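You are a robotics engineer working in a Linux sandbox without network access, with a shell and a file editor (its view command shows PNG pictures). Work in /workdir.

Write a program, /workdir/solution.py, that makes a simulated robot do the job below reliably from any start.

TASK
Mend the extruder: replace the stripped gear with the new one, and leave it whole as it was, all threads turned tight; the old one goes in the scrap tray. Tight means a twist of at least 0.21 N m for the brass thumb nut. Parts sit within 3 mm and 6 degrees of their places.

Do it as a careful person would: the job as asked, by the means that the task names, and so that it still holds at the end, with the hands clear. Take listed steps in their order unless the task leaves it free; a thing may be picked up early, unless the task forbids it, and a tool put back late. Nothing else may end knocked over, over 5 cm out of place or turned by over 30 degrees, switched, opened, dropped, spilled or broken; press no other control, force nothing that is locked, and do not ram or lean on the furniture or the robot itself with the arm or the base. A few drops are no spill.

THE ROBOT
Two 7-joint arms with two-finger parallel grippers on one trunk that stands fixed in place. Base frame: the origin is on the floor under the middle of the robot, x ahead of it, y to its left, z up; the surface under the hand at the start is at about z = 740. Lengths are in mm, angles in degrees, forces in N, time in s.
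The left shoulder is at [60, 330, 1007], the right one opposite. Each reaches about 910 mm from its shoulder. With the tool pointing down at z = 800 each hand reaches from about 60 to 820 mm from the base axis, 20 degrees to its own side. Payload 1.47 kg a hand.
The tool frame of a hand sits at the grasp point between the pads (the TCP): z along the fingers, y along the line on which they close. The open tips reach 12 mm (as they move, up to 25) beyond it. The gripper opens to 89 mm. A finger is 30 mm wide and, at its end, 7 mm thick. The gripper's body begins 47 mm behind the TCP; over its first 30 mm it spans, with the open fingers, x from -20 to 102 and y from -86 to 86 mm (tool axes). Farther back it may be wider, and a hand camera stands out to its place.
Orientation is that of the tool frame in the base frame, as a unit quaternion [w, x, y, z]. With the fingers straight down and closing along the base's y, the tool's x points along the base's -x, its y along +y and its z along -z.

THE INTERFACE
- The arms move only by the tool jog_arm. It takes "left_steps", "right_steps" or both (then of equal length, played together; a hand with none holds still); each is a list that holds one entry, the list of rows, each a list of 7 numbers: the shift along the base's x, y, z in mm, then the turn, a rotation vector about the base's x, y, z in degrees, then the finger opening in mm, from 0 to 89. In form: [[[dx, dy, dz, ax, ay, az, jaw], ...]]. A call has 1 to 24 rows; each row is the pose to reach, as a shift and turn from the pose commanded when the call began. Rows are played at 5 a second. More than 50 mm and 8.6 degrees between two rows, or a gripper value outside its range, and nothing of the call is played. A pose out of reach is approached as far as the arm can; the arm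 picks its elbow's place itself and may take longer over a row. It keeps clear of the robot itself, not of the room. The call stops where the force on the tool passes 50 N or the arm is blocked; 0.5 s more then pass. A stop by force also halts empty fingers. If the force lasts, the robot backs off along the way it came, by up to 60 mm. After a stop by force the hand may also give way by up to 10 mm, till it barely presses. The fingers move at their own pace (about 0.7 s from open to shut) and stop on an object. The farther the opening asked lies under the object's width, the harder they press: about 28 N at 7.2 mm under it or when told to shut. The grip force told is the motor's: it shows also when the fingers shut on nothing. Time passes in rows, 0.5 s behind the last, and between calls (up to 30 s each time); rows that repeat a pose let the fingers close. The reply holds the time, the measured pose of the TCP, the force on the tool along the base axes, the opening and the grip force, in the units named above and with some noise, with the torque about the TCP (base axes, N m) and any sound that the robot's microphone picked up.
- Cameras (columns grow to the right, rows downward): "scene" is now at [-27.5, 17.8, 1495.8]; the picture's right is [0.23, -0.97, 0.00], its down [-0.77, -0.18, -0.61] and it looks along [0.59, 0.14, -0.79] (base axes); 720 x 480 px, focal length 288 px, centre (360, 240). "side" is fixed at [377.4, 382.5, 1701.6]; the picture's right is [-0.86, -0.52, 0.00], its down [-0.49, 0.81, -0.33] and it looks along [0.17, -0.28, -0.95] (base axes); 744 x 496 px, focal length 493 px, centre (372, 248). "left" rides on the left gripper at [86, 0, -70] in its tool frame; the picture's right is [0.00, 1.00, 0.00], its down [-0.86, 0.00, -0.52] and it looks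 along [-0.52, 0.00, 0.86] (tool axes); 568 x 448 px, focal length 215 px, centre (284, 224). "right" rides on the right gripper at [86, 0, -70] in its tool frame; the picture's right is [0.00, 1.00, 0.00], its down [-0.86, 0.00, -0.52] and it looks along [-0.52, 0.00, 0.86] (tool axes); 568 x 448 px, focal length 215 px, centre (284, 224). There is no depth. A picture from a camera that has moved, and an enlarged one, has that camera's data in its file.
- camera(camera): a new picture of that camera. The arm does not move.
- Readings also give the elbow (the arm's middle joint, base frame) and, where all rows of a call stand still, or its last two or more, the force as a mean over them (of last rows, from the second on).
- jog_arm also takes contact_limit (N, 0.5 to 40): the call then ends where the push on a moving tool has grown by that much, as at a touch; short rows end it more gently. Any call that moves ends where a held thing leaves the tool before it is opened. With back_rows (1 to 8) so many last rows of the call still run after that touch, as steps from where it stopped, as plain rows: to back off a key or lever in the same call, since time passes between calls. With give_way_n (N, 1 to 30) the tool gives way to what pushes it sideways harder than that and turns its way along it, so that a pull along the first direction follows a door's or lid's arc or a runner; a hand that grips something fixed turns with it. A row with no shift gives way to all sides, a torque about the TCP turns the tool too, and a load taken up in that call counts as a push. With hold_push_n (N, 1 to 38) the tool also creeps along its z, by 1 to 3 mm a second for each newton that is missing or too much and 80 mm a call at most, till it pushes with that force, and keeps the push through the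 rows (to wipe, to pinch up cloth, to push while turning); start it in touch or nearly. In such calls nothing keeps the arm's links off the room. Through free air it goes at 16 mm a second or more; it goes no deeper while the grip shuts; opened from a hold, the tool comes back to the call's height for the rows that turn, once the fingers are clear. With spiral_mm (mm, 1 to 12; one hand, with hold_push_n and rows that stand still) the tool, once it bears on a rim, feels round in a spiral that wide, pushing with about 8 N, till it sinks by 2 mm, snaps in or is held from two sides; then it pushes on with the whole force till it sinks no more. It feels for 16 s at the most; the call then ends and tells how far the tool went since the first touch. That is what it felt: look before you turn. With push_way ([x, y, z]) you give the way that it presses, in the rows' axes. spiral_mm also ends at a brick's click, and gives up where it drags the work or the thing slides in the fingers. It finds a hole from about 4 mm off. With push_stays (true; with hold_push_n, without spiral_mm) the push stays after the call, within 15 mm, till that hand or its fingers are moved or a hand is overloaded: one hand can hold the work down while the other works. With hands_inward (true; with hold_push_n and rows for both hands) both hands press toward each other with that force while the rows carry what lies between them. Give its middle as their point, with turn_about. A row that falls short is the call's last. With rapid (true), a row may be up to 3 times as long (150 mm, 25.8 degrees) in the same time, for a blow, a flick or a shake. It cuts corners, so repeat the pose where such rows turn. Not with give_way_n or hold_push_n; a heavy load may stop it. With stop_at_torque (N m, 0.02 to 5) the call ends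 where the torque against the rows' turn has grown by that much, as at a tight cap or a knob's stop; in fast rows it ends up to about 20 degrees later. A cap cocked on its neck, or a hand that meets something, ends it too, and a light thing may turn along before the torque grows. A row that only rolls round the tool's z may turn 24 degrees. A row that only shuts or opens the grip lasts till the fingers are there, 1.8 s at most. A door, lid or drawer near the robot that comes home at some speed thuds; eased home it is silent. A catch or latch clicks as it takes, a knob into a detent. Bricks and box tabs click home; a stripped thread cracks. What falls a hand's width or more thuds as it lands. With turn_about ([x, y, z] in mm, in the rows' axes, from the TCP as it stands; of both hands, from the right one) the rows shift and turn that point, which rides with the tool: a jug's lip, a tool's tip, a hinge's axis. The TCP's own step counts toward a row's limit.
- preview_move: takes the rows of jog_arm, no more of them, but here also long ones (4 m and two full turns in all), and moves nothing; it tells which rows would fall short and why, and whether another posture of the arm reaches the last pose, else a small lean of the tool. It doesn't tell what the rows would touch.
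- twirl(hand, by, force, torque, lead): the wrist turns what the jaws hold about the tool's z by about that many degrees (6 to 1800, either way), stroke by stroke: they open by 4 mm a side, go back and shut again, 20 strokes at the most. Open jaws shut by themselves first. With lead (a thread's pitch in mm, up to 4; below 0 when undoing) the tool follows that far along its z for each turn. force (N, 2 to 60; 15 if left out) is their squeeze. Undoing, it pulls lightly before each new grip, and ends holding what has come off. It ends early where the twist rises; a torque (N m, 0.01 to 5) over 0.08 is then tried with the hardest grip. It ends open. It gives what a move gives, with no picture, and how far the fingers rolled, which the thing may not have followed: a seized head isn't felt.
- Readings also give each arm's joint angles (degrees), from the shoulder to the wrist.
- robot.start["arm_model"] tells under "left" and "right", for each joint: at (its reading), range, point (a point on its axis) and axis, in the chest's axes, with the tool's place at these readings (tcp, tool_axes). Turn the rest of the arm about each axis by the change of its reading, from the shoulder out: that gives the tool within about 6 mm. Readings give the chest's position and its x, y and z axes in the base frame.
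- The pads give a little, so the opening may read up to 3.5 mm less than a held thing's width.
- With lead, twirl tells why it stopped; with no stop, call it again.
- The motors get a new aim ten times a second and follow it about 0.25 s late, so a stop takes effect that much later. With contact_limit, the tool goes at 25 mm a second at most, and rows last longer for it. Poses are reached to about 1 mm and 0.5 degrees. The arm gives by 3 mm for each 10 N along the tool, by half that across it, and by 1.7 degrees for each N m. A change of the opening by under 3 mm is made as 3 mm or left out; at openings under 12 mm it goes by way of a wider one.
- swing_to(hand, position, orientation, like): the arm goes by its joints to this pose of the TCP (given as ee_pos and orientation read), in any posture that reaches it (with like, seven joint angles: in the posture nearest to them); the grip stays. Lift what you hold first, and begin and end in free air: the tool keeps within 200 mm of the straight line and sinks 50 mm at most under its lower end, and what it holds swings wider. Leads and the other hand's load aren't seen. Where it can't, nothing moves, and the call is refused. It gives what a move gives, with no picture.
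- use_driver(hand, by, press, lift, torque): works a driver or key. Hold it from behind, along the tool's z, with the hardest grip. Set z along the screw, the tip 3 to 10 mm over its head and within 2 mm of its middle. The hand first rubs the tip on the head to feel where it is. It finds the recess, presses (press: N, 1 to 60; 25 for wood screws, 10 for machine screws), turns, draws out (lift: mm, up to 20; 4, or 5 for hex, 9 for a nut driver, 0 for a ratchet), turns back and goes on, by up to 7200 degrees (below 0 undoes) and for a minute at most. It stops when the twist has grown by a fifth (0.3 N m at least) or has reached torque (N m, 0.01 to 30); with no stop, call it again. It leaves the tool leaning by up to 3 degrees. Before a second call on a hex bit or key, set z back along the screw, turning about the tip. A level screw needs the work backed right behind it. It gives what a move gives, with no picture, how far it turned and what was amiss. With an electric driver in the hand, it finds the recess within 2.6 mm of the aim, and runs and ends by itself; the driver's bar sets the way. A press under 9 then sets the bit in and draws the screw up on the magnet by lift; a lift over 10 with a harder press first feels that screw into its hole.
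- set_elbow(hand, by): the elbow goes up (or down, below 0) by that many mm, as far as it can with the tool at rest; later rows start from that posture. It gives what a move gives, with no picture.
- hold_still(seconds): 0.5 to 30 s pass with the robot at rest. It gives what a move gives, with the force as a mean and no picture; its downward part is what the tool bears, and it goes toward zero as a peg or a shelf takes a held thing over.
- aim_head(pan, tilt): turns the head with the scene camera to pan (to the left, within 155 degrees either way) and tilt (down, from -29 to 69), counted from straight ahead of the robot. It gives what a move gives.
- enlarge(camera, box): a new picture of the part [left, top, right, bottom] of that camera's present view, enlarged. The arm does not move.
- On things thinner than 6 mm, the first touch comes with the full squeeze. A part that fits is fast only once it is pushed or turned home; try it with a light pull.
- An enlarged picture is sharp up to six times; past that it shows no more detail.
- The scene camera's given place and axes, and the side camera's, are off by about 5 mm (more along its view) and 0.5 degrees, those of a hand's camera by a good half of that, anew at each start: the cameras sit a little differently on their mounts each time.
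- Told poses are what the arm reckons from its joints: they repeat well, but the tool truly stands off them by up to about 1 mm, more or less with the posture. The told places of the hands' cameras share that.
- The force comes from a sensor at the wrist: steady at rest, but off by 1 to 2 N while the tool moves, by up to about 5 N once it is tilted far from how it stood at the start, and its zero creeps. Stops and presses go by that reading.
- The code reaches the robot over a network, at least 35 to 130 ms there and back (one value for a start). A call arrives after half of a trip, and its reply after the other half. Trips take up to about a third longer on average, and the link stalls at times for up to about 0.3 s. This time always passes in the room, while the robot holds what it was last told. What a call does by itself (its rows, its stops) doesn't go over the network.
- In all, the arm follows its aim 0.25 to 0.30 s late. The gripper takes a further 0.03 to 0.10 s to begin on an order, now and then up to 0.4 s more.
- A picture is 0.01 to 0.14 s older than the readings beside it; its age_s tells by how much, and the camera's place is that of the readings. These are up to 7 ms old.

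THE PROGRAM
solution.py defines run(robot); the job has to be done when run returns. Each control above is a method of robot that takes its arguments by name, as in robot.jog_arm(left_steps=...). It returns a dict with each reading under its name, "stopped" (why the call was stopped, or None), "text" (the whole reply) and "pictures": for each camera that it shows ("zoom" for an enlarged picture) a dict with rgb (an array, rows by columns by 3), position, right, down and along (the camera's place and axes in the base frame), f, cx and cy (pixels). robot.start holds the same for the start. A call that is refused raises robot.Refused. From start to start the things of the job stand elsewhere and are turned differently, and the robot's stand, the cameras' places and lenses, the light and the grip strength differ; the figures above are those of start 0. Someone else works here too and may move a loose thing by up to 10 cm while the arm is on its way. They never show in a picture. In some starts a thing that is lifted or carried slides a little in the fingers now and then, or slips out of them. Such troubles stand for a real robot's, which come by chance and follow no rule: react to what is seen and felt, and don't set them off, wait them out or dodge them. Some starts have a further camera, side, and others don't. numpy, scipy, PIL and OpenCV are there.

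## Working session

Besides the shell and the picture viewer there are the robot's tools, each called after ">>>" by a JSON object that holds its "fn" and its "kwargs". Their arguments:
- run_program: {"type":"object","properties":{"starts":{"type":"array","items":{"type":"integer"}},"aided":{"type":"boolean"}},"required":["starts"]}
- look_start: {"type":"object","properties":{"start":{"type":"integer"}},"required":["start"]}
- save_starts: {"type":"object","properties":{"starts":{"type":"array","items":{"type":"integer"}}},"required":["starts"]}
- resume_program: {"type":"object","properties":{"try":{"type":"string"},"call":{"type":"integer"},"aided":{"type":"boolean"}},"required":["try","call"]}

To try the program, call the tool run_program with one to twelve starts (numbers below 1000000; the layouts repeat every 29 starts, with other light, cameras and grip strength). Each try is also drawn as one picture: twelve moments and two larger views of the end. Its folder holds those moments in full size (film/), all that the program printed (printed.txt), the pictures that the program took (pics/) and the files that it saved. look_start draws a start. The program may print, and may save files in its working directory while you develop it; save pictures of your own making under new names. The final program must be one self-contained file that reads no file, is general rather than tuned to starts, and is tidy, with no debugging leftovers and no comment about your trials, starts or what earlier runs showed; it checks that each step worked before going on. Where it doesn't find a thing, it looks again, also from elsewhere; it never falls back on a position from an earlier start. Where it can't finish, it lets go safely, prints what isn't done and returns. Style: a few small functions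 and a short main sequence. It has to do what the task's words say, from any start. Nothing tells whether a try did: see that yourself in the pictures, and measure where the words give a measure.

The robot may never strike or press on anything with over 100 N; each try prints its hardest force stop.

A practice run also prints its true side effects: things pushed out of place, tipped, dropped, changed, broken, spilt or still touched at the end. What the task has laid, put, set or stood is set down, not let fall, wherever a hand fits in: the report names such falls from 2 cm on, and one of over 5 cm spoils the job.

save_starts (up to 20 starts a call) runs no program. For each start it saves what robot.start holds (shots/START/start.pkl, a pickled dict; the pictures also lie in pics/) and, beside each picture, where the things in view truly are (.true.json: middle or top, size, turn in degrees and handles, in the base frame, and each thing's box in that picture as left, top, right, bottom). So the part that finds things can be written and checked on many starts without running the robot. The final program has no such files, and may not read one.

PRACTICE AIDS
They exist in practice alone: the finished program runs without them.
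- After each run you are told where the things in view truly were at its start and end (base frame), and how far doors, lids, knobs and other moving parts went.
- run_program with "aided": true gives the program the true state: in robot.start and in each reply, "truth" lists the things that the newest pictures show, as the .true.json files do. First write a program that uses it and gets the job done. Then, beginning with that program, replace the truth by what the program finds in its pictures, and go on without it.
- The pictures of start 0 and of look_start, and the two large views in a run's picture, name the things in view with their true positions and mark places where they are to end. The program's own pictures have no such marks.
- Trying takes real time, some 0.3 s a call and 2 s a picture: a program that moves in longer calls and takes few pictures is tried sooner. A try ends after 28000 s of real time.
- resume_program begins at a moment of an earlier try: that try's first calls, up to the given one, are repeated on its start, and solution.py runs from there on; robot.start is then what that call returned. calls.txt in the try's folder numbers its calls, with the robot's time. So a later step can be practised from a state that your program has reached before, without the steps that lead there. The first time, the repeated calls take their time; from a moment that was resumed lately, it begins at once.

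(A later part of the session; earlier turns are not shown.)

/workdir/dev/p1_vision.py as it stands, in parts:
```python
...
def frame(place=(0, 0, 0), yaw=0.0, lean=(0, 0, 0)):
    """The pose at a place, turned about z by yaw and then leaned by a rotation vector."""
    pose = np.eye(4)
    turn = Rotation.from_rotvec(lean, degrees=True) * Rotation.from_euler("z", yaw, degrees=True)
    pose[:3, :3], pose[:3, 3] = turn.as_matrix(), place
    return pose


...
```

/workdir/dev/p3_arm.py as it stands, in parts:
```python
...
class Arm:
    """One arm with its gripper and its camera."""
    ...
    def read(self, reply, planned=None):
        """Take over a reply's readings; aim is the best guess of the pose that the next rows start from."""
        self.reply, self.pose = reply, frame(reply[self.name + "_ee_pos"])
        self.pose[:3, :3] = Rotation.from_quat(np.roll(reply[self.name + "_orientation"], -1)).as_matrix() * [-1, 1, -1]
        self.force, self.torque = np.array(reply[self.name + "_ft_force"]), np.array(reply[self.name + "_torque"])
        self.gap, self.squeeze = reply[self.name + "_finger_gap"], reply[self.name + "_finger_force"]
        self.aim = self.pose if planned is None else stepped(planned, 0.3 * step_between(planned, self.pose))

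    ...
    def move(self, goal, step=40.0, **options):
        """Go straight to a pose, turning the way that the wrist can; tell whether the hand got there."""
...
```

```bash
cd /workdir; cat dev/p5_hands.py dev/hooks.py; cat dev/dv.py
```

```text
# ---------------------------------------------------------------- handling parts

def rise(bench, part):
    """Draw the hand straight up till it passes over everything."""
    arm = bench.arm
    clear = bench.over(arm.aim, part)
    if bench.held and not arm.move(raised(arm.aim, min(part.pin + 3, clear[2, 3] - arm.aim[2, 3])), 4, contact_limit=20):
        raise Trouble(f"the {part.name} did not come up")
    arm.go(clear)


def approach(bench, part, way):
    """Bring the open fingers round a part, looking at it again on the way."""
    arm = bench.use(way[0])
    arm.jaw = part.width + 12
    for height in (np.inf, part.height + 6 - part.tips, 0):
        hand = bench.best_grip(part, part.pose, way)[1]
        if hand is None:
            raise Trouble(f"the {arm.name} hand cannot get at the {part.name}")
        over = bench.over(hand, part)
        if height == 0:
            if not arm.move(hand, 3, contact_limit=6):
                raise Trouble(f"the fingers met something beside the {part.name}")
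        elif height == np.inf or hand[2, 3] + height < over[2, 3]:
            arm.go(over)
            if height < np.inf:
                arm.go(raised(hand, height))
            see(bench, part)
    if part.seat is None and part.place:
        part.seat = part.pose


def take(bench, part):
    """Note that the shut fingers hold the part, and lift it."""
    arm = bench.arm
    if not arm.holds(part):
        raise Trouble(f"the fingers did not get the {part.name}")
    bench.held, bench.grasp = part, np.linalg.inv(arm.pose) @ part.pose
    rise(bench, part)


def pick(bench, part, way):
    approach(bench, part, way)
    bench.arm.grip(part.width - 9)
    take(bench, part)


def check_grasp(bench):
    """See how the held part sits in the fingers now."""
    arm, part = bench.arm, bench.held
    guess = arm.pose @ bench.grasp
    pose = part.locate(arm.look(raised(guess, part.height), part.radius + 10), guess, 8, 15, LOOSE)
    if pose is None or not arm.holds(part):
        raise Trouble(f"the {part.name} has slipped")
    bench.grasp = np.linalg.inv(arm.pose) @ pose


def carry(bench, goal):
    """Carry the held part to above a goal; give the hand's pose that puts it there."""
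    arm, part = bench.arm, bench.held
    for looked in (False, True):
        hand = bench.best(arm, part, goal, [pose @ np.linalg.inv(bench.grasp) for pose in part.alike(goal)])[1]
        if hand is None:
            raise Trouble(f"the {arm.name} hand cannot get the {part.name} to its place")
        arm.go(bench.over(hand, part))
        if not looked:
            check_grasp(bench)
    return hand


def let_go(bench):
    arm, part = bench.arm, bench.held
    part.pose, bench.held = arm.pose @ bench.grasp, None
    arm.grip(part.width + 12)
    rise(bench, part)


def set_down(bench, goal, hand):
    """Lower the held part till it stands at the goal, and leave it there."""
    arm, part = bench.arm, bench.held
    arm.go(raised(hand, 30))
    arm.move(raised(hand, 4), 5, contact_limit=4) and arm.move(raised(hand, -4), 1, contact_limit=3)
    if not arm.holds(part) or abs(arm.pose[2, 3] - hand[2, 3]) > 3.5:
        raise Trouble(f"the {part.name} did not come to stand where it should")
    let_go(bench)
    part.pose = frame((*part.pose[:2, 3], goal[2, 3]), yaw_of(part.pose))
    see(bench, part)


def park(bench, way, *later_ways):
    """Set the held part down on the mat, where it can be gripped in all these ways."""
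    spot = bench.free_spot(bench.held, way, *later_ways)
    set_down(bench, spot, carry(bench, spot))


def fetch(bench, part, way):
    """Get a part into the hand in this way; if it lies badly for that, move it to a better place first."""
    first = bench.best_way(part, part.pose, way)
    if first != way:
        pick(bench, part, first)
        park(bench, first, way)
    pick(bench, part, way)


def slide_on(bench, part, depth):
    """Lower the held part over its pin till it is no more than depth above its seat."""
    arm = bench.arm
    hand = carry(bench, part.seat)
    arm.go(raised(hand, part.pin + 3))
    for _ in range(4):
        arm.move(raised(arm.aim, hand[2, 3] + depth - 3 - arm.aim[2, 3]), 2, contact_limit=8)
        height = arm.pose[2, 3] - hand[2, 3]
        if not arm.holds(part):
            break
        if height < depth:
            return
        if height > part.pin - 3:
            arm.jog([arm.aim] * 3, hold_push_n=6, spiral_mm=3)
        else:
            arm.jog([arm.aim @ frame(yaw=yaw) for yaw in (2, 4, 2, 0, -2, -4, -2, 0)], hold_push_n=4)
    raise Trouble(f"the {part.name} does not go on")


# ---------------------------------------------------------------- the steps of the job

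def unscrew(bench, nut):
    arm = nut.arm
    approach(bench, nut, (arm, 0))
    for _ in range(8):
        arm.twirl(by=-1800, force=30, lead=-1.0)
        if arm.holds(nut):
            nut.pose = arm.pose @ frame((0, 0, -25 - nut.tips))
            arm.grip(nut.width - 9)
            take(bench, nut)
            return park(bench, (arm, 0))
        regrip(bench, nut)
    raise Trouble(f"the {nut.name} does not come off")


def regrip(bench, nut):
    """Centre the open fingers anew on a nut that has moved along its stud."""
    arm = bench.arm
    see(bench, nut, 8, UPRIGHT)
    arm.go(frame((*nut.seat[:2, 3], nut.pose[2, 3] + 25 + nut.tips), yaw_of(arm.aim)))


def take_off(bench, part):
    if bench.on_extruder(part.pose):
        pick(bench, part, (part.arm, 0))
        park(bench, (part.arm, 0))


def scrap(bench, gear):
    inside = lambda: raised(bench.tray.pose, 4)
    way = bench.best_way(gear, inside(), (gear.arm, 0))
    fetch(bench, gear, way)
    carry(bench, inside())
    see(bench, bench.tray)
    set_down(bench, inside(), carry(bench, inside()))


def put_on(bench, part):
    if part.seat is None:
        part.seat, part.arm = bench.old.seat, bench.old.arm
    fetch(bench, part, (part.arm, 0))
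    slide_on(bench, part, 1.5)
    let_go(bench)
    check_seated(bench, part)


def check_seated(bench, part):
    see(bench, part, 6, UPRIGHT)
    if np.linalg.norm(part.pose[:3, 3] - part.seat[:3, 3]) > 2.0:
        raise Trouble(f"the {part.name} is not in its seat")


def screw_on(bench, nut):
    arm = nut.arm
    fetch(bench, nut, (arm, 0))
    slide_on(bench, nut, 7.5)
    arm.jog([arm.aim] * 3, hold_push_n=5)
    nut.pose, bench.held = arm.pose @ bench.grasp, None
    for _ in range(8):
        reply = arm.twirl(by=1800, force=20, lead=1.0, torque=0.3)
        regrip(bench, nut)
        if "rose to the torque" in (reply["stopped"] or ""):
            rise(bench, nut)
            return check_seated(bench, nut)
    raise Trouble(f"the {nut.name} does not get tight")


def run(robot):
    bench = Bench(robot)
    survey(bench)
    steps = [*((unscrew, nut) for nut in bench.nuts),
             *((take_off, part) for part in (bench.bridge, bench.bushing, bench.drive)),
             (scrap, bench.old),
             *((put_on, part) for part in (bench.new, bench.drive, bench.bushing, bench.bridge)),
             *((screw_on, nut) for nut in bench.nuts)]
    for step, part in steps:
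        step(bench, part)
    bench.arm.rest()


# ======== dev hooks
import sys, traceback
np.set_printoptions(precision=1, suppress=True, linewidth=250)
LOG = open('log.txt', 'w'); STATE = {'n': 0, 'truth': [], 't': 0}
def log(*a): print(f"[{STATE['n']:3d} {STATE['t']:6.1f}]", *a, file=LOG, flush=True)
def p6(p): return f"{p[:3,3]} yaw {yaw_of(p):.1f} tilt {tilt_of(p):.1f}"
class Spy:
    def __init__(s, r): s.r = r; s.start = r.start; s.Refused = r.Refused
    def __getattr__(s, name):
        def call(**k):
            rep = getattr(s.r, name)(**k); STATE['n'] += 1; STATE['t'] = rep.get('clock', STATE['t'])
            if 'truth' in rep and name in ('camera', 'enlarge'): STATE['truth'] = rep['truth']
            h = k.get('hand') or next((x for x in ('left', 'right') if x + '_steps' in k), None)
            if h:
                o = {a: b for a, b in k.items() if not a.endswith('steps') and a != 'hand'}
                extra = [t for t in rep['text'].split('\n') if t and not t.startswith(('left_', 'right_', 'chest', 'head', 'clock', 'left joints', 'right joints'))]
                if o or extra or VERBOSE: log('  ', name, h, o, np.array(rep[h + '_ee_pos']), 'F', np.array(rep[h + '_ft_force']), 'T', rep[h + '_torque'], 'gap', rep[h + '_finger_gap'], rep[h + '_finger_force'], 'q7', rep[h + '_joint angles'][6], [e.replace("the force on the tool changed by as much as was asked; the commanded pose now lies on the row's line, as far along as the tool got",'CONTACT')[:260] for e in extra])
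            return rep
        return call
VERBOSE = True
def _wrap(name):
    f = globals()[name]
    def g(bench, *a, **k):
        log(name, *[x.name for x in a if hasattr(x, 'name')], *[f'{x[0].name}/{x[1]}' for x in a if isinstance(x, tuple) and isinstance(x[0], Arm)])
        try: r = f(bench, *a, **k)
        except Trouble as e: log('TROUBLE', name, e); raise
        if name == 'calibrate': log('  mount', np.round(step_between(np.eye(4), a[0].camera.mount), 2).tolist(), 'site', p6(bench.site))
        if name == 'check_grasp': log('  grasp', bench.held.name, np.round(step_between(np.eye(4), frame(yaw=-yaw_of(bench.grasp)) @ frame(-bench.grasp[:3,3]) @ bench.grasp), 1)[3:5], p6(bench.grasp))
        if name == 'map_table': cv2.imwrite('room.png', np.clip(bench.room * 3, 0, 255).astype(np.uint8)[::-1, ::-1]); log('  paper', len(bench.paper))
        return r
    globals()[name] = g
for _n in 'calibrate map_table find approach check_grasp park set_down fetch slide_on unscrew take_off scrap put_on screw_on recover tighten'.split():
    if _n in globals(): _wrap(_n)
_locate = Part.locate
def _loc(self, view, guess, reach, swing, slack=LYING, taken=()):
    pose = _locate(self, view, guess, reach, swing, slack, taken)
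    sc = match(view, self.outline, pose, 0, 0)[0] if pose is not None else match(view, self.outline, guess, reach, min(swing, self.period / 2), taken)[0]
    T = [t for t in STATE['truth'] if 'centre' in t and self.name.split()[-1].replace('1', 'nut').replace('2', 'nut') in t['name']]
    ref = guess if pose is None else pose
    t = min(T, key=lambda t: np.linalg.norm(np.array(t['centre']) - ref[:3, 3])) if T else None
    log('  see', self.name, f'{sc:.2f}', 'NONE at ' + p6(guess) if pose is None else p6(pose) + f' moved {(pose - guess)[:3,3]}', f"| true {t['centre'][:2]} {t['foot_top_z'][0]} yaw {t['yaw']} tilt {t['tilt']}" if t else '')
    return pose
Part.locate = _loc
_run = run
def run(robot):
    try: _run(Spy(robot))
    except Exception:
        log(traceback.format_exc()); print(traceback.format_exc()[-400:])
import sys,json,pickle,time,glob; sys.path.insert(0,'/workdir/dev')
from p1_vision import *
np.set_printoptions(precision=2,suppress=True,linewidth=200)
def loadpic(f):
    d=json.load(open(f[:-4]+'.json')); d['rgb']=cv2.imread(f)[:,:,::-1].copy(); return d
def mk(d):
    v=View.__new__(View); v.__dict__=dict(d); v.rgb=v.rgb.astype(np.float32); return v
def draw(v,*items,scale=1):
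    im=cv2.resize(np.clip(v.rgb,0,255).astype(np.uint8)[:,:,::-1],None,fx=scale,fy=scale)
    for o,p in items:
        for u in (v.project(apply(p,o[:,:3]))+.5)*scale-.5: cv2.circle(im,(int(round(u[0])),int(round(u[1]))),1 if scale>1 else 0,(255,0,255),-1)
    return im
def sheet(name,ims,cols):
    h=max(i.shape[0] for i in ims);w=max(i.shape[1] for i in ims)
    ims=[np.pad(i,((0,h-i.shape[0]),(0,w-i.shape[1]),(0,0))) for i in ims]; ims+=[ims[0]*0]*(-len(ims)%cols)
    cv2.imwrite('/workdir/mine/'+name,np.vstack([np.hstack(ims[i:i+cols]) for i in range(0,len(ims),cols)]))
import re,os
class Run:
    def __init__(s,name):
        s.d=glob.glob(f'/workdir/runs/{name}*')[0]; calls=[l.split() for l in open(s.d+'/calls.txt')]
        n=[int(c[0]) for c in calls if c[-1]=='enlarge']; z=sorted(glob.glob(s.d+'/pics/*_zoom.png'),key=lambda f:int(os.path.basename(f).split('_')[0])); s.f=dict(zip(n[-len(z):],z))
        s.log=open(s.d+'/log.txt').read(); m=re.findall(r'mount (\[.*?\])',s.log); s.m={h:nudge(np.array(json.loads(x))) for h,x in zip(('left','right'),m)}
    def view(s,n,h='left'): return View(loadpic(s.f[n]),s.m.get(h,np.eye(4)))
```

```bash
cd /workdir; for s in 1 5 11; do echo "=== $s"; tail -32 runs/016_start$s/log.txt | sed 's/ \+/ /g' | cut -c1-420 | grep -v "^ \(File\|r = \|raise\|try\|step\|if \|return\|set_down\|park\|hand\|arm\)" ; done
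```

```text
=== 1
[146 618.1] jog_arm left {'contact_limit': 20} [582.3 60.5 886.8] F [ 0.1 -0.5 -0.3] T [0.08, 0.03, 0.0] gap 21.7 27.4 q7 -21.5 []
[147 619.1] jog_arm left {} [582.1 60.2 905.8] F [ 0.2 -0.4 -0.4] T [0.07, 0.03, 0.0] gap 21.7 27.1 q7 -22.0 []
[147 619.1] park left/0
[148 621.0] jog_arm left {} [532.1 -76.8 906. ] F [ 0.1 -0.5 -0.3] T [0.09, 0.03, 0.0] gap 21.7 27.9 q7 -15.2 ['left hand out of reach, approached as far as the arm can: row 5 (row 5: joint 1 at its end (1 is at the shoulder); short by 23.0 mm and 1.0 degrees)']
[148 621.0] TROUBLE park the left arm was stopped on its way
[148 621.0] TROUBLE take_off the left arm was stopped on its way
[148 621.0] Traceback (most recent call last):
 ~~~~^^^^^^^^^^^^
 ~~~~^^^^^^^^^^^^^
 ~^^^^^^^^^^^^^^^^
 ~~~~^^^^^^^^^^^^^^^^^^^^^^
 ~^^^^^^^^^^^^^^^^
 ~~~~~^^^^^^^^^^^^^
 ~~~~~~^^^^^^^^^^^^^^^^^^^^^^^^
<run_path>.Trouble: the left arm was stopped on its way

=== 5
[109 521.3] jog_arm right {'contact_limit': 20} [682.2 -60.3 889.1] F [-0.4 -0.2 -1.2] T [0.03, -0.07, 0.0] gap 30.0 24.0 q7 -59.8 []
[110 522.3] jog_arm right {} [683. -59.6 895.3] F [-0.1 0.2 -0.7] T [-0.02, -0.02, 0.0] gap 30.0 23.7 q7 -60.3 []
[110 522.3] park right/0
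[111 523.8] jog_arm right {} [ 553. -115.1 894.7] F [-0.5 -0.1 -0.8] T [0.02, -0.08, 0.0] gap 20.9 0.1 q7 -60.6 ['heard: thud', 'stopped in row 5 (right hand): the held thing left the tool; the commanded pose is now the measured one']
[111 523.8] TROUBLE park the right arm was stopped on its way
[111 523.8] TROUBLE take_off the right arm was stopped on its way
[111 523.8] Traceback (most recent call last):
 ~~~~^^^^^^^^^^^^
 ~~~~^^^^^^^^^^^^^
 ~^^^^^^^^^^^^^^^^
 ~~~~^^^^^^^^^^^^^^^^^^^^^^
 ~^^^^^^^^^^^^^^^^
 ~~~~~^^^^^^^^^^^^^
 ~~~~~~^^^^^^^^^^^^^^^^^^^^^^^^
<run_path>.Trouble: the right arm was stopped on its way

=== 11
[ 70 277.1] jog_arm left {} [643.1 244.8 771.3] F [ 0.2 -0.1 0. ] T [0.01, 0.02, 0.0] gap 40.0 0.0 q7 145.4 []
[ 71 278.7] jog_arm left {} [643.3 244.5 898.5] F [ 0.2 -0.1 0. ] T [0.0, 0.02, 0.01] gap 40.0 0.2 q7 141.0 []
[ 72 278.7] see thumb nut 1 0.94 [643. 244.7 740.3] yaw -74.9 tilt 0.0 moved [ 0.2 -0.1 0. ] | true [643.0, 245.0] 740.0 yaw -77.0 tilt 0
[ 72 278.7] unscrew thumb nut 2
[ 72 278.7] approach thumb nut 2 left/0
[ 73 283.5] jog_arm left {} [675.2 62.3 897.5] F [0.2 0.3 0.1] T [-0.07, 0.03, 0.01] gap 40.0 0.1 q7 -3.6 []
[ 74 284.8] jog_arm left {} [677.6 42.8 897.3] F [0.2 0.2 0.1] T [-0.04, 0.03, 0.0] gap 40.0 0.0 q7 -18.9 ['left hand out of reach, approached as far as the arm can: row 3 (row 3: joint 1 at its end (1 is at the shoulder); short by 9.0 mm and 7.0 degrees)']
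[ 74 284.8] TROUBLE approach the left arm was stopped on its way
[ 74 284.8] TROUBLE unscrew the left arm was stopped on its way
[ 74 284.8] Traceback (most recent call last):
 ~~~~^^^^^^^^^^^^
 ~~~~^^^^^^^^^^^^^
 ~^^^^^^^^^^^^^^^^
 approach(bench, nut, (arm, 0))
 ~~~~~~~~^^^^^^^^^^^^^^^^^^^^^^
 ~^^^^^^^^^^^^^^^^
 ~~~~~~^^^^^^
<run_path>.Trouble: the left arm was stopped on its way
```

```bash
cd /workdir; for s in 0 2; do echo "=== $s"; tail -45 runs/016_start$s/log.txt | sed 's/ \+/ /g' | cut -c1-420 | grep -v "^ \(File\|r = \|raise\|try\|step\|if \|return\|set_down\|park\|hand\|arm\)" ; done
```

```text
=== 0
[153 570.8] approach stripped gear right/0
[154 574.4] jog_arm left {} [ 249.7 399.5 1079.5] F [ 0.3 -0.5 -0.4] T [0.08, 0.05, 0.01] gap 33.5 0.0 q7 -130.8 []
[155 578.3] jog_arm right {} [533.1 95.4 906.9] F [-0.1 -0.2 -0.5] T [0.04, -0.02, -0.02] gap 38.9 0.1 q7 -61.4 []
[156 578.3] see stripped gear 0.65 [533.4 95.7 805.4] yaw -0.0 tilt 0.0 moved [0.2 0.1 0. ] | true [533.0, 96.0] 805.0 yaw -90.0 tilt 0
[157 579.6] jog_arm right {} [533.5 95.7 906. ] F [0. 0.3 0. ] T [-0.03, -0.02, -0.02] gap 38.9 0.0 q7 -61.4 []
[158 580.8] jog_arm right {} [533.9 96. 862.4] F [ 0.2 0.2 -0.1] T [-0.01, 0.02, -0.01] gap 38.9 0.1 q7 -61.1 []
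[159 580.8] see stripped gear 0.57 [533.4 95.5 805.4] yaw -0.0 tilt 0.0 moved [-0. -0.1 0. ] | true [533.0, 96.0] 805.0 yaw -90.0 tilt 0
[160 583.2] jog_arm right {'contact_limit': 6} [533.9 96. 842.9] F [ 0.4 0. -0.3] T [-0.01, 0.05, -0.01] gap 38.9 0.1 q7 -32.9 []
[161 584.4] jog_arm right {} [534. 96.1 843.1] F [0.4 0.2 0.6] T [-0.02, 0.06, -0.01] gap 26.7 23.1 q7 -32.9 []
[162 587.5] jog_arm right {'contact_limit': 20} [533.5 95.6 887.7] F [ 0. 0.1 -0.7] T [-0.01, 0.0, -0.02] gap 26.7 22.7 q7 -32.9 []
[163 588.5] jog_arm right {} [533.8 95.4 906.5] F [ 0.4 0.2 -0.5] T [-0.02, 0.05, -0.02] gap 26.7 22.9 q7 -32.8 []
[164 590.9] jog_arm right {} [ 589.5 -135.3 906.8] F [ 0.4 0.3 -0.9] T [-0.03, 0.05, -0.01] gap 26.7 23.0 q7 1.0 []
[164 590.9] check_grasp
[165 590.9] see stripped gear 0.36 [ 589. -135.1 869. ] yaw -59.8 tilt 0.2 moved [ 0.3 0.1 -0.1] | true [589.0, -135.0] 868.0 yaw -150.0 tilt 0
[165 590.9] grasp stripped gear [ 0.1 -0. ] [ 0.4 -0.4 -37.8] yaw 105.2 tilt 0.1
[166 592.0] jog_arm right {} [ 589.2 -135.1 906.6] F [ 0.3 0.1 -0.7] T [-0.01, 0.03, -0.01] gap 26.7 23.0 q7 1.1 []
[167 592.0] see scrap tray 0.68 [ 587.7 -135.2 740.4] yaw -90.4 tilt 0.0 moved [-0.9 -0.8 -0. ] | true [588.0, -135.0] 740.0 yaw -90.0 tilt 0
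[168 593.3] jog_arm right {} [ 588.1 -135.2 906.1] F [ 0.3 -0.2 -0.7] T [0.04, 0.03, -0.01] gap 26.7 22.9 q7 1.1 []
[168 593.3] check_grasp
[169 593.3] see stripped gear 0.34 NONE at [ 587.6 -134.6 868.3] yaw -60.2 tilt 0.4 | true [587.0, -135.0] 868.0 yaw -150.0 tilt 0
[169 593.3] TROUBLE check_grasp the stripped gear has slipped
[169 593.3] TROUBLE scrap the stripped gear has slipped
[169 593.3] Traceback (most recent call last):
 ~~~~^^^^^^^^^^^^
 ~~~~^^^^^^^^^^^^^
 ~^^^^^^^^^^^^^^^^
 ~~~~~^^^^^^^^^^^^^^^^^
 check_grasp(bench)
 ~~~~~~~~~~~^^^^^^^
 ~^^^^^^^^^^^^^^^^
<run_path>.Trouble: the stripped gear has slipped

=== 2
[270 798.5] jog_arm right {} [ 250.1 -400.5 1079.5] F [-0.1 -0.2 0.2] T [0.02, 0.0, 0.0] gap 41.5 0.1 q7 -151.0 []
[271 803.2] jog_arm left {} [414. 197. 958.2] F [0.5 0.2 0.7] T [-0.05, 0.08, 0.0] gap 38.9 0.0 q7 79.8 []
[272 806.1] jog_arm left {} [495.1 94.5 897.5] F [0.4 0.5 0.3] T [-0.09, 0.07, 0.02] gap 38.9 0.1 q7 151.1 []
[273 806.1] see thumb nut 1 0.94 [495.1 94.8 740.4] yaw -75.3 tilt 0.0 moved [ 0.2 -0.1 0. ] | true [495.0, 96.0] 740.0 yaw 88.0 tilt 0
[274 807.3] jog_arm left {} [495. 94.7 897.7] F [0.3 0.6 0.4] T [-0.1, 0.05, 0.02] gap 38.9 0.0 q7 151.0 []
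[275 808.8] jog_arm left {} [494.6 94.4 786.4] F [0.3 0.4 0.5] T [-0.09, 0.04, 0.03] gap 38.9 0.1 q7 160.8 []
[276 808.8] see thumb nut 1 0.93 [494.7 94.9 740.4] yaw -75.3 tilt 0.0 moved [-0.5 0. 0. ] | true [495.0, 96.0] 740.0 yaw 88.0 tilt 0
[277 811.0] jog_arm left {'contact_limit': 6} [494.9 95.1 770.3] F [0.7 0.2 0.4] T [-0.05, 0.11, 0.02] gap 38.9 0.1 q7 162.1 []
[278 812.7] jog_arm left {} [495. 95.2 770.4] F [0.6 0.2 0.4] T [-0.06, 0.09, 0.02] gap 27.1 27.5 q7 162.1 []
[279 814.4] jog_arm left {'contact_limit': 20} [494.9 95.2 783.9] F [ 0.5 0.3 -0.4] T [-0.06, 0.08, 0.01] gap 27.1 27.5 q7 161.0 []
[280 816.0] jog_arm left {} [494.8 95.1 897.9] F [0.2 0.3 0.3] T [-0.06, 0.03, 0.01] gap 18.8 0.1 q7 151.1 ['heard: thud', 'stopped in row 4 (left hand): the held thing left the tool; the commanded pose is now the measured one']
[280 816.0] TROUBLE fetch the left arm was stopped on its way
[280 816.0] TROUBLE screw_on the left arm was stopped on its way
[280 816.0] Traceback (most recent call last):
 ~~~~^^^^^^^^^^^^
 ~~~~^^^^^^^^^^^^^
 ~^^^^^^^^^^^^^^^^
 fetch(bench, nut, (arm, 0))
 ~~~~~^^^^^^^^^^^^^^^^^^^^^^
 ~^^^^^^^^^^^^^^^^
 pick(bench, part, way)
 ~~~~^^^^^^^^^^^^^^^^^^
 take(bench, part)
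 ~~~~^^^^^^^^^^^^^
 rise(bench, part)
 ~~~~^^^^^^^^^^^^^
 ~~~~~~^^^^^^^
<run_path>.Trouble: the left arm was stopped on its way
```

```bash
cd /workdir; ls runs/016_start5 runs/016_start5/film; cat runs/016_start5/printed.txt | head -20; ls runs/016_start2; sed -n 95,112p runs/016_start5/log.txt | cut -c1-200
```

```text
runs/016_start5:
calls.txt
film
film.png
log.txt
pics
printed.txt
room.png
solution.py

runs/016_start5/film:
00_0s.png
01_6s.png
02_26s.png
03_37s.png
04_48s.png
05_61s.png
06_80s.png
07_219s.png
08_279s.png
09_361s.png
10_485s.png
11_524s.png
File "solution.py", line 648, in park
    set_down(bench, spot, carry(bench, spot))
                          ~~~~~^^^^^^^^^^^^^
  File "solution.py", line 620, in carry
    arm.go(bench.over(hand, part))
    ~~~~~~^^^^^^^^^^^^^^^^^^^^^^^^
  File "solution.py", line 334, in go
    raise Trouble(f"the {self.name} arm was stopped on its way")
<run_path>.Trouble: the right arm was stopped on its way

calls.txt
film
film.png
log.txt
pics
printed.txt
room.png
solution.py
[ 85  424.2]   see thumb nut 2 0.90 [ 682.3 -133.5  853.4] yaw 1.5 tilt 0.0 moved [ 0.1 -0.3  2.3] | true [683.0, -133.0] 852.0 yaw 0.0 tilt 0
[ 86  425.3]    jog_arm right {} [ 683.4 -133.8  882.7] F [0.4 0.2 0. ] T [-0.03, 0.06, -0.01] gap 42.0 0.0 q7 -154.3 []
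[ 87  484.8]    twirl right {'by': -1800, 'force': 30, 'lead': -1.0} [ 683.  -133.7  889.7] F [ 0.   0.1 -0.7] T [-0.01, -0.01, -0.01] gap 28.1 27.7 q7 -162.8 ['fingers rolled: -730.0', 'strokes: 5', 
[ 88  485.8]    jog_arm right {} [ 682.9 -133.7  889.7] F [-0.1  0.3 -0.8] T [-0.05, -0.02, 0.0] gap 28.1 27.9 q7 -162.8 []
[ 89  487.2]    jog_arm right {'contact_limit': 20} [ 682.8 -133.7  898.6] F [-0.3  0.1 -0.9] T [-0.01, -0.06, -0.01] gap 28.1 28.2 q7 -163.0 []
[ 90  488.2]    jog_arm right {} [ 682.7 -133.7  898.3] F [-0.2  0.2 -0.8] T [-0.03, -0.05, 0.0] gap 28.1 28.0 q7 -163.0 []
[ 90  488.2] park right/0
[ 91  493.0]    jog_arm right {} [ 646.4 -170.7  898.9] F [ 0.2  0.3 -0.7] T [-0.03, 0.02, 0.0] gap 28.1 27.9 q7 -18.2 []
[ 92  497.4]    jog_arm right {} [ 613.5 -205.8  897.4] F [ 0.1 -0.1 -0.5] T [0.02, 0.01, 0.01] gap 28.1 28.0 q7 112.9 []
[ 92  497.4] check_grasp
[ 93  497.4]   see thumb nut 2 0.92 [ 613.2 -206.8  867.5] yaw 74.0 tilt 0.5 moved [-0.4 -1.1 -0.4] | true [614.0, -206.0] 866.0 yaw 72.0 tilt 1
[ 93  497.4]   grasp thumb nut 2 [-0.3  0.5] [ -1.1   0.1 -29.9] yaw -1.0 tilt 0.5
[ 94  498.6]    jog_arm right {} [ 613.6 -204.8  898.7] F [-0.1  0.2 -1. ] T [-0.03, -0.04, 0.01] gap 28.1 27.6 q7 111.6 []
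[ 94  498.6] set_down
[ 95  500.0]    jog_arm right {} [ 612.9 -204.6  800.7] F [-0.3  0.1 -0.7] T [-0.01, -0.05, -0.01] gap 28.1 27.7 q7 109.6 []
[ 96  502.1]    jog_arm right {'contact_limit': 4} [ 613.5 -204.4  774.2] F [-0.3  0.3 -0.6] T [-0.03, -0.05, 0.0] gap 28.1 27.2 q7 108.9 []
[ 97  504.1]    jog_arm right {'contact_limit': 3} [ 613.6 -204.4  771.2] F [ 0.2  0.1 -0.2] T [0.0, -0.01, 0.0] gap 28.1 28.1 q7 108.9 ['stopped in row 7 (right hand): CONTACT']
[ 98  505.3]    jog_arm right {} [ 613.6 -204.4  771.2] F [ 0.   0.1 -0.3] T [-0.01, -0.01, 0.0] gap 40.1 0.0 q7 108.9 []
```

View /workdir/runs/016_start5/film.png

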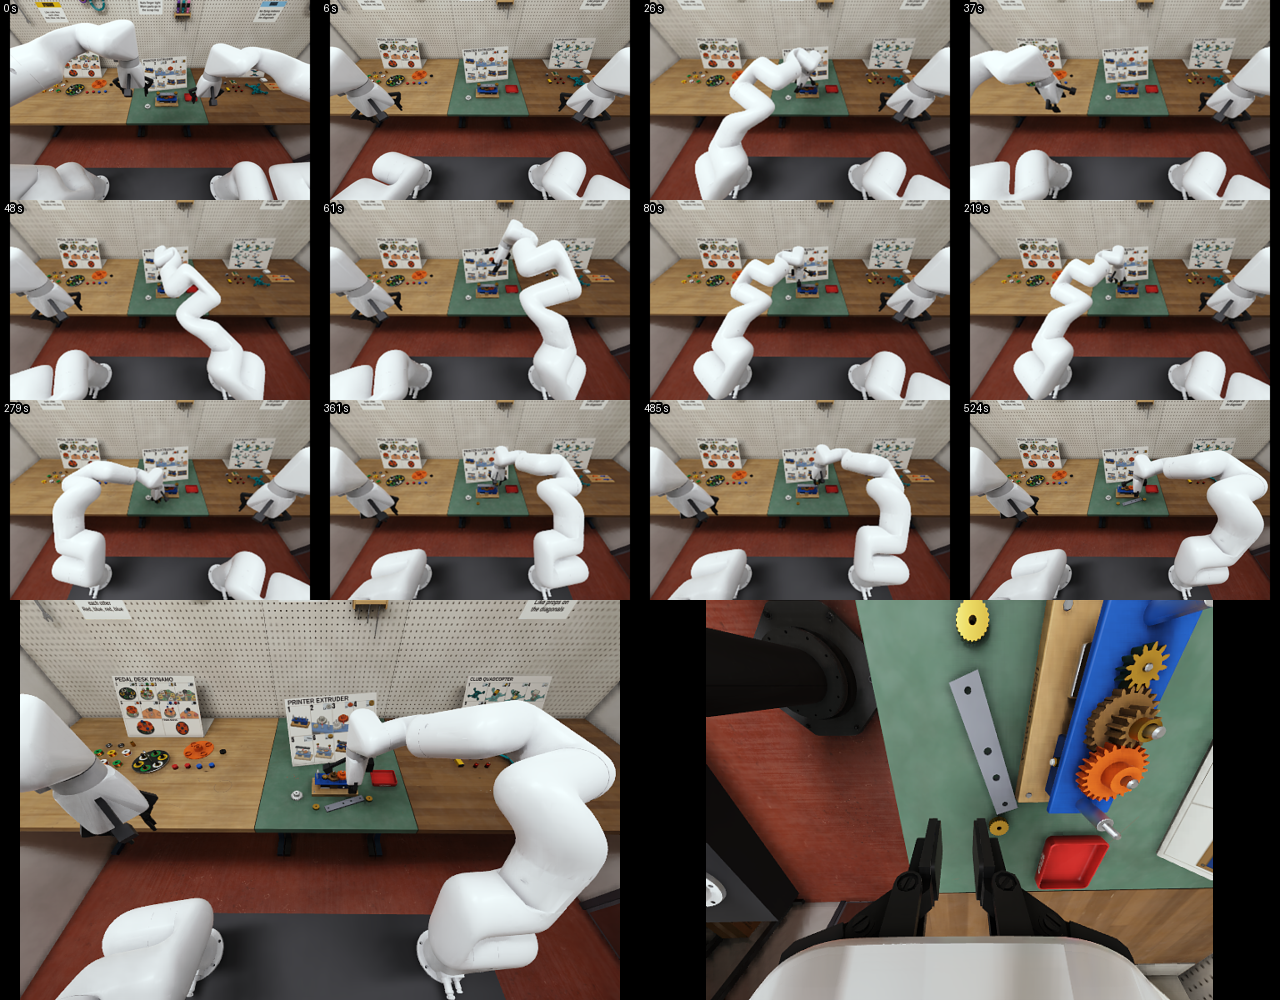

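View /workdir/runs/016_start2/film.png

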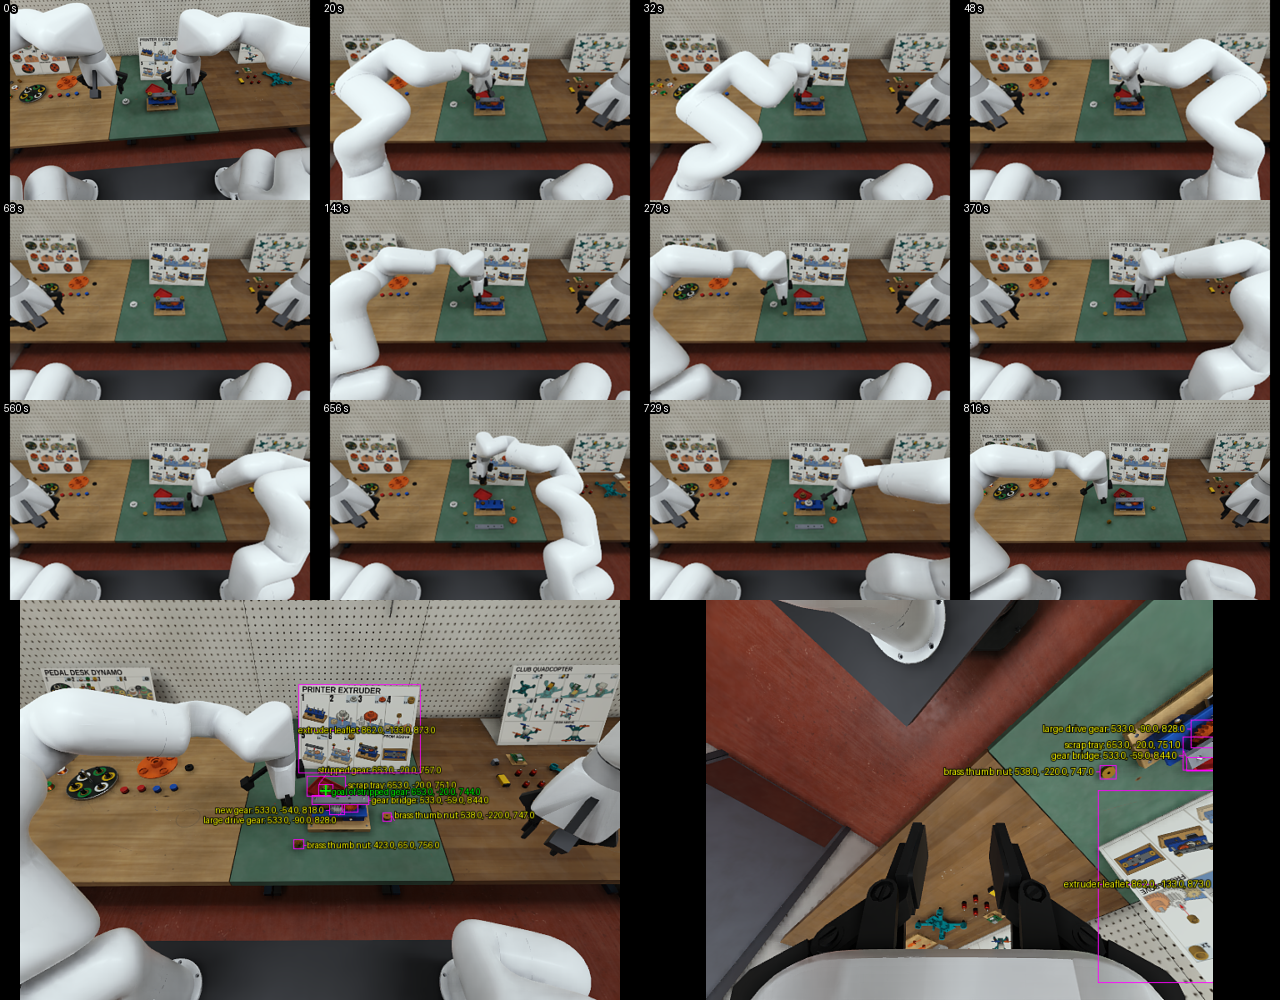

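```bash
cd /workdir; cp solution.py dev/keep_016.py; cat > solution.py <<'EOF'
def run(robot):
    for i in range(4):
        r = robot.camera(camera="scene")
        print(r['clock'], [(t['name'], t['centre'], t['foot_top_z'], t['yaw'], t['tilt']) for t in r['truth'] if 'nut' in t['name']])
        robot.hold_still(seconds=0.5)
    print([t for t in r['truth'] if 'nut' in t['name']][0])
    t=[t for t in r['truth'] if 'nut' in t['name']][0]
    b=t['box'] if 'box' in t else None
    robot.enlarge(camera='scene', box=[280,240,400,320])
EOF
tail -3 runs/016_start2/calls.txt
```

```text
278 812.7 s jog_arm
279 814.4 s jog_arm
280 816.0 s jog_arm
```

>>> {"fn": "resume_program", "kwargs": {"try": "016_start2", "call": 280, "aided": true}}

```text
start 2: the program crashed; ended at 816 s after 1 calls; force stops 0; side effects: none; picture: runs/017_start2/film.png
truly, at the start (base frame, mm): new gear middle [574.0, 180.0, 753.0], turned 58.0 degrees; large drive gear middle [533.0, -91.0, 828.0], turned -90.0 degrees; gear bridge middle [533.0, -60.0, 844.0], turned -90.0 degrees; brass thumb nut middle [533.0, 13.0, 855.0], turned -90.0 degrees; brass thumb nut middle [533.0, -133.0, 855.0], turned -90.0 degrees; stripped gear middle [533.0, -54.0, 818.0], turned -90.0 degrees; scrap tray top [653.0, -20.0, 744.0], turned 54.0 degrees; scrap tray middle [653.0, -20.0, 751.0], turned 54.0 degrees
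truly, at the end (base frame, mm): new gear middle [533.0, -54.0, 818.0], turned 60.0 degrees; large drive gear middle [533.0, -90.0, 828.0], turned -105.0 degrees; gear bridge middle [533.0, -59.0, 844.0], turned -90.0 degrees; brass thumb nut middle [420.0, 64.0, 755.0], turned 114.0 degrees; brass thumb nut middle [538.0, -220.0, 747.0], turned 164.0 degrees; stripped gear middle [653.0, -20.0, 757.0], turned -126.0 degrees; scrap tray top [653.0, -20.0, 744.0], turned 54.0 degrees; scrap tray middle [653.0, -20.0, 751.0], turned 54.0 degrees; extruder leaflet middle [862.0, -133.0, 873.0], turned -93.0 degrees
Traceback (most recent call last):
  File "solution.py", line 4, in run
    print(r['clock'], [(t['name'], t['centre'], t['foot_top_z'], t['yaw'], t['tilt']) for t in r['truth'] if 'nut' in t['name']])
          ~^^^^^^^^^
KeyError: 'clock'
```

```bash
cd /workdir; cat > solution.py <<'EOF'
def run(robot):
    for i in range(5):
        r = robot.camera(camera="scene")
        print([(t['centre'], t['foot_top_z'], t['yaw'], t['tilt']) for t in r['truth'] if 'nut' in t['name']][:1])
        q=robot.hold_still(seconds=0.5+i*0.5); print(q['clock'], [l for l in q['text'].split('\n') if 'heard' in l])
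    print([t for t in r['truth'] if 'nut' in t['name']][0])
    robot.enlarge(camera='scene', box=[280,260,400,340])
EOF
```

```text
(no output)
```

>>> {"fn": "resume_program", "kwargs": {"try": "016_start2", "call": 280, "aided": true}}

```text
start 2: the program ran to its end; ended at 827 s after 11 calls; force stops 0; side effects: none; picture: runs/018_start2/film.png
truly, at the start (base frame, mm): new gear middle [574.0, 180.0, 753.0], turned 58.0 degrees; large drive gear middle [533.0, -91.0, 828.0], turned -90.0 degrees; gear bridge middle [533.0, -60.0, 844.0], turned -90.0 degrees; brass thumb nut middle [533.0, 13.0, 855.0], turned -90.0 degrees; brass thumb nut middle [533.0, -133.0, 855.0], turned -90.0 degrees; stripped gear middle [533.0, -54.0, 818.0], turned -90.0 degrees; scrap tray top [653.0, -20.0, 744.0], turned 54.0 degrees; scrap tray middle [653.0, -20.0, 751.0], turned 54.0 degrees
truly, at the end (base frame, mm): new gear middle [533.0, -54.0, 818.0], turned 60.0 degrees; large drive gear middle [533.0, -90.0, 828.0], turned -105.0 degrees; gear bridge middle [533.0, -59.0, 844.0], turned -90.0 degrees; brass thumb nut middle [420.0, 64.0, 754.0], turned 113.0 degrees; brass thumb nut middle [538.0, -220.0, 747.0], turned 164.0 degrees; stripped gear middle [653.0, -20.0, 757.0], turned -126.0 degrees; scrap tray top [653.0, -20.0, 744.0], turned 54.0 degrees; scrap tray middle [653.0, -20.0, 751.0], turned 54.0 degrees; extruder leaflet middle [862.0, -133.0, 873.0], turned -93.0 degrees
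[([419.0, 63.0, 755.0], [737.0, 774.0], 112.0, 87)]
817.2 []
[([420.0, 64.0, 754.0], [736.0, 772.0], 113.0, 90)]
819.0 []
[([420.0, 64.0, 754.0], [736.0, 772.0], 113.0, 90)]
821.2 []
[([420.0, 64.0, 754.0], [736.0, 772.0], 113.0, 90)]
823.9 []
[([420.0, 64.0, 754.0], [736.0, 772.0], 113.0, 90)]
827.2 []
{'name': 'brass thumb nut', 'centre': [420.0, 64.0, 754.0], 'size': [28.0, 28.0, 15.0], 'yaw': 113.0, 'tilt': 90, 'foot_top_z': [736.0, 772.0]}
```

```bash
cd /workdir; python - <<'EOF'
import pickle, pprint
s=pickle.load(open('shots/0/start.pkl','rb'))
pprint.pprint(s['arm_model'],width=200,compact=True)
print(s.keys())
EOF
cat /tmp/reach.py | head -40; grep -n "out of reach" runs/01[3-6]*/log.txt | cut -c1-60,150-400 | head -20
```

```text
{'left': {'at': [62.29, -40.25, -23.18, 117.5, -15.0, 99.96, -138.54],
          'axis': [[0.0, 0.0, -1.0], [0.8853, 0.465, 0.0], [0.3004, -0.5721, -0.7632], [0.6741, 0.6934, -0.2544], [-0.7372, 0.6527, -0.1745], [0.6628, 0.7488, 0.0005], [-0.0015, 0.0007, 1.0]],
          'point': [[60.0, 330.0, 0.0], [60.0, 330.0, 0.0], [-28.0, 497.6, 223.6], [7.4, 474.6, 254.8], [263.4, 274.7, 388.3], [263.4, 274.7, 388.3], [320.5, 224.3, 291.4]],
          'range': [[-175.0, 175.0], [-116.0, 118.0], [-175.0, 175.0], [-3.0, 181.0], [-175.0, 175.0], [-95.0, 178.0], [-175.0, 175.0]],
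          'slides': [False, False, False, False, False, False, False],
          'tcp': [320.7, 224.2, 141.6],
          'tool_axes': [[-1.0, 0.0009, -0.0015], [0.0009, 1.0, -0.0007], [0.0015, -0.0007, -1.0]]},
 'right': {'at': [29.09, 0.66, 5.15, 103.83, -0.03, 75.5, -145.67],
           'axis': [[0.0, 0.0, 1.0], [-0.4861, 0.8739, 0.0], [0.0101, 0.0056, 0.9999], [-0.5626, 0.8267, 0.001], [0.8003, 0.5449, -0.2502], [-0.5627, 0.8266, 0.0005], [-0.0001, 0.0005, -1.0]],
           'point': [[60.0, -330.0, 0.0], [60.0, -330.0, 0.0], [63.0, -328.4, 293.0], [106.4, -298.8, 292.4], [396.5, -101.3, 281.7], [396.5, -101.3, 281.7], [459.3, -58.5, 184.7]],
           'range': [[-175.0, 175.0], [-116.0, 118.0], [-175.0, 175.0], [-3.0, 181.0], [-175.0, 175.0], [-95.0, 178.0], [-175.0, 175.0]],
           'slides': [False, False, False, False, False, False, False],
           'tcp': [459.3, -58.5, 34.9],
           'tool_axes': [[-1.0, 0.0015, 0.0001], [0.0015, 1.0, 0.0005], [-0.0001, 0.0005, -1.0]]}}
dict_keys(['stopped', 'text', 'clock', 'left_ee_pos', 'left_orientation', 'left_ft_force', 'left_torque', 'left_finger_gap', 'left_finger_force', 'left_joint angles', 'left_elbow', 'right_ee_pos', 'right_orientation', 'right_ft_force', 'right_torque', 'right_finger_gap', 'right_finger_force', 'right_joint angles', 'right_elbow', 'chest position', 'chest axes', 'head pan, tilt', 'pictures', 'arm_model'])
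import json,glob,numpy as np
for s in range(29):
    T={}
    for f in glob.glob(f'shots/{s}/pics/*.true.json'):
        d=json.load(open(f)); d=d['things'] if isinstance(d,dict) and 'things' in d else d
        for t in d:
            if isinstance(t,dict) and 'centre' in t: T[t['name']]=t
    E=np.array(T['gear bridge']['centre'][:2])
    D=lambda p:'%3d/%3d'%(np.hypot(p[0]-60,p[1]-330),np.hypot(p[0]-60,p[1]+330))
    g=T.get('new gear'); t=T.get('scrap tray')
    print(s,E,'nut+',D(E+[0,73]),'idl',D(E+[0,6]),'drv',D(E+[0,-30]),'nut-',D(E+[0,-73]),'| gear',g and (np.array(g['centre'][:2])-E),g and D(g['centre']),'| tray',t and (np.array(t['centre'][:2])-E),t and D(t['centre']), [k for k in T if k not in('gear bridge','new gear','scrap tray','brass thumb nut','large drive gear','stripped gear')])
runs/016_start1/log.txt:177:[148  621.0]    jog_arm left {} hand out of reach, approached as far as the arm can: row 5 (row 5: joint 1 at its end (1 is at the shoulder); short by 23.0 mm and 1.0 degrees)']
runs/016_start11/log.txt:84:[ 74  284.8]    jog_arm left {} d out of reach, approached as far as the arm can: row 3 (row 3: joint 1 at its end (1 is at the shoulder); short by 9.0 mm and 7.0 degrees)']
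```

View /workdir/runs/016_start11/film.png

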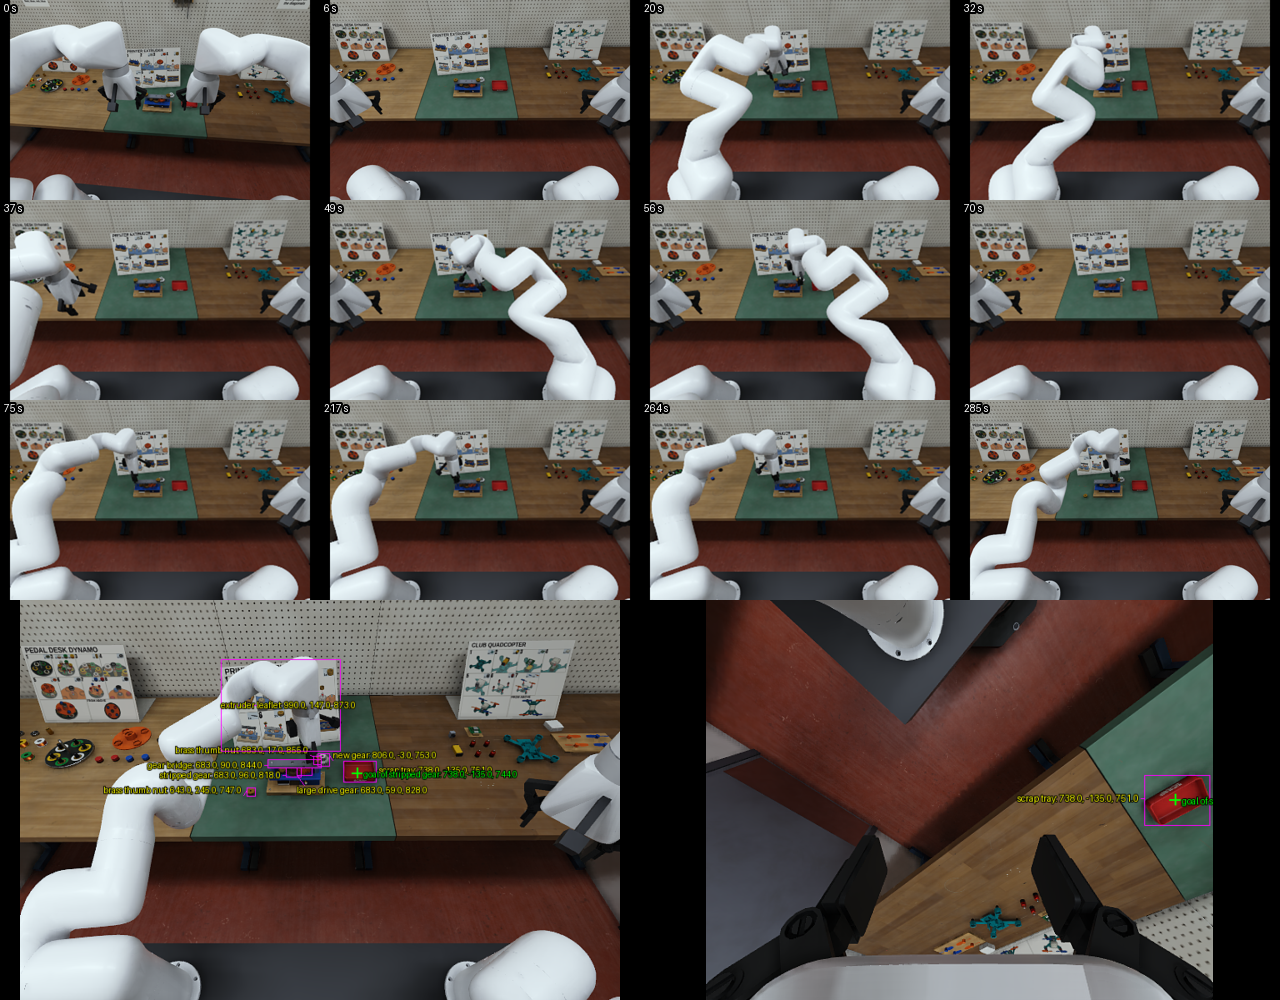

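```bash
cd /workdir; cat dev/p1_vision.py dev/p2_parts.py dev/p3_arm.py > solution.py; cat >> solution.py <<'EOF'

def run(robot):
    np.set_printoptions(precision=0, suppress=True, linewidth=250)
    for name in ('left','right'):
        arm = Arm(robot, name); s = arm.side
        J = lambda t: print(name[0], t, np.array(arm.reply[name+'_joint angles']), np.array(arm.reply[name+'_elbow']), arm.pose[:3,3], 'OUT' if 'out of reach' in arm.reply['text'] else '', round(arm.reply['clock']))
        J('start')
        rest = frame((300, 520*s, 1080), 45*s)
        arm.move(rest); J('rest')
        q = Rotation.from_matrix(rest[:3,:3]*[-1,1,-1]).as_quat()
        try:
            arm.read(robot.swing_to(hand=name, position=rest[:3,3].tolist(), orientation=np.roll(q,1).tolist(), like=[-90,40,70,90,0,90,-150])); J('swing')
        except robot.Refused as e: print(e)
        for p,y in (((530,60*s,950),90),((683,17*s,920),90),((530,-100*s,920),90),((400,200*s,920),270),((400,0,920),30),((683,160*s,920),90)):
            arm.move(frame(p,y*s)); J(f'{y}')
        arm.move(rest); J('rest')
EOF
```

```text
(no output)
```

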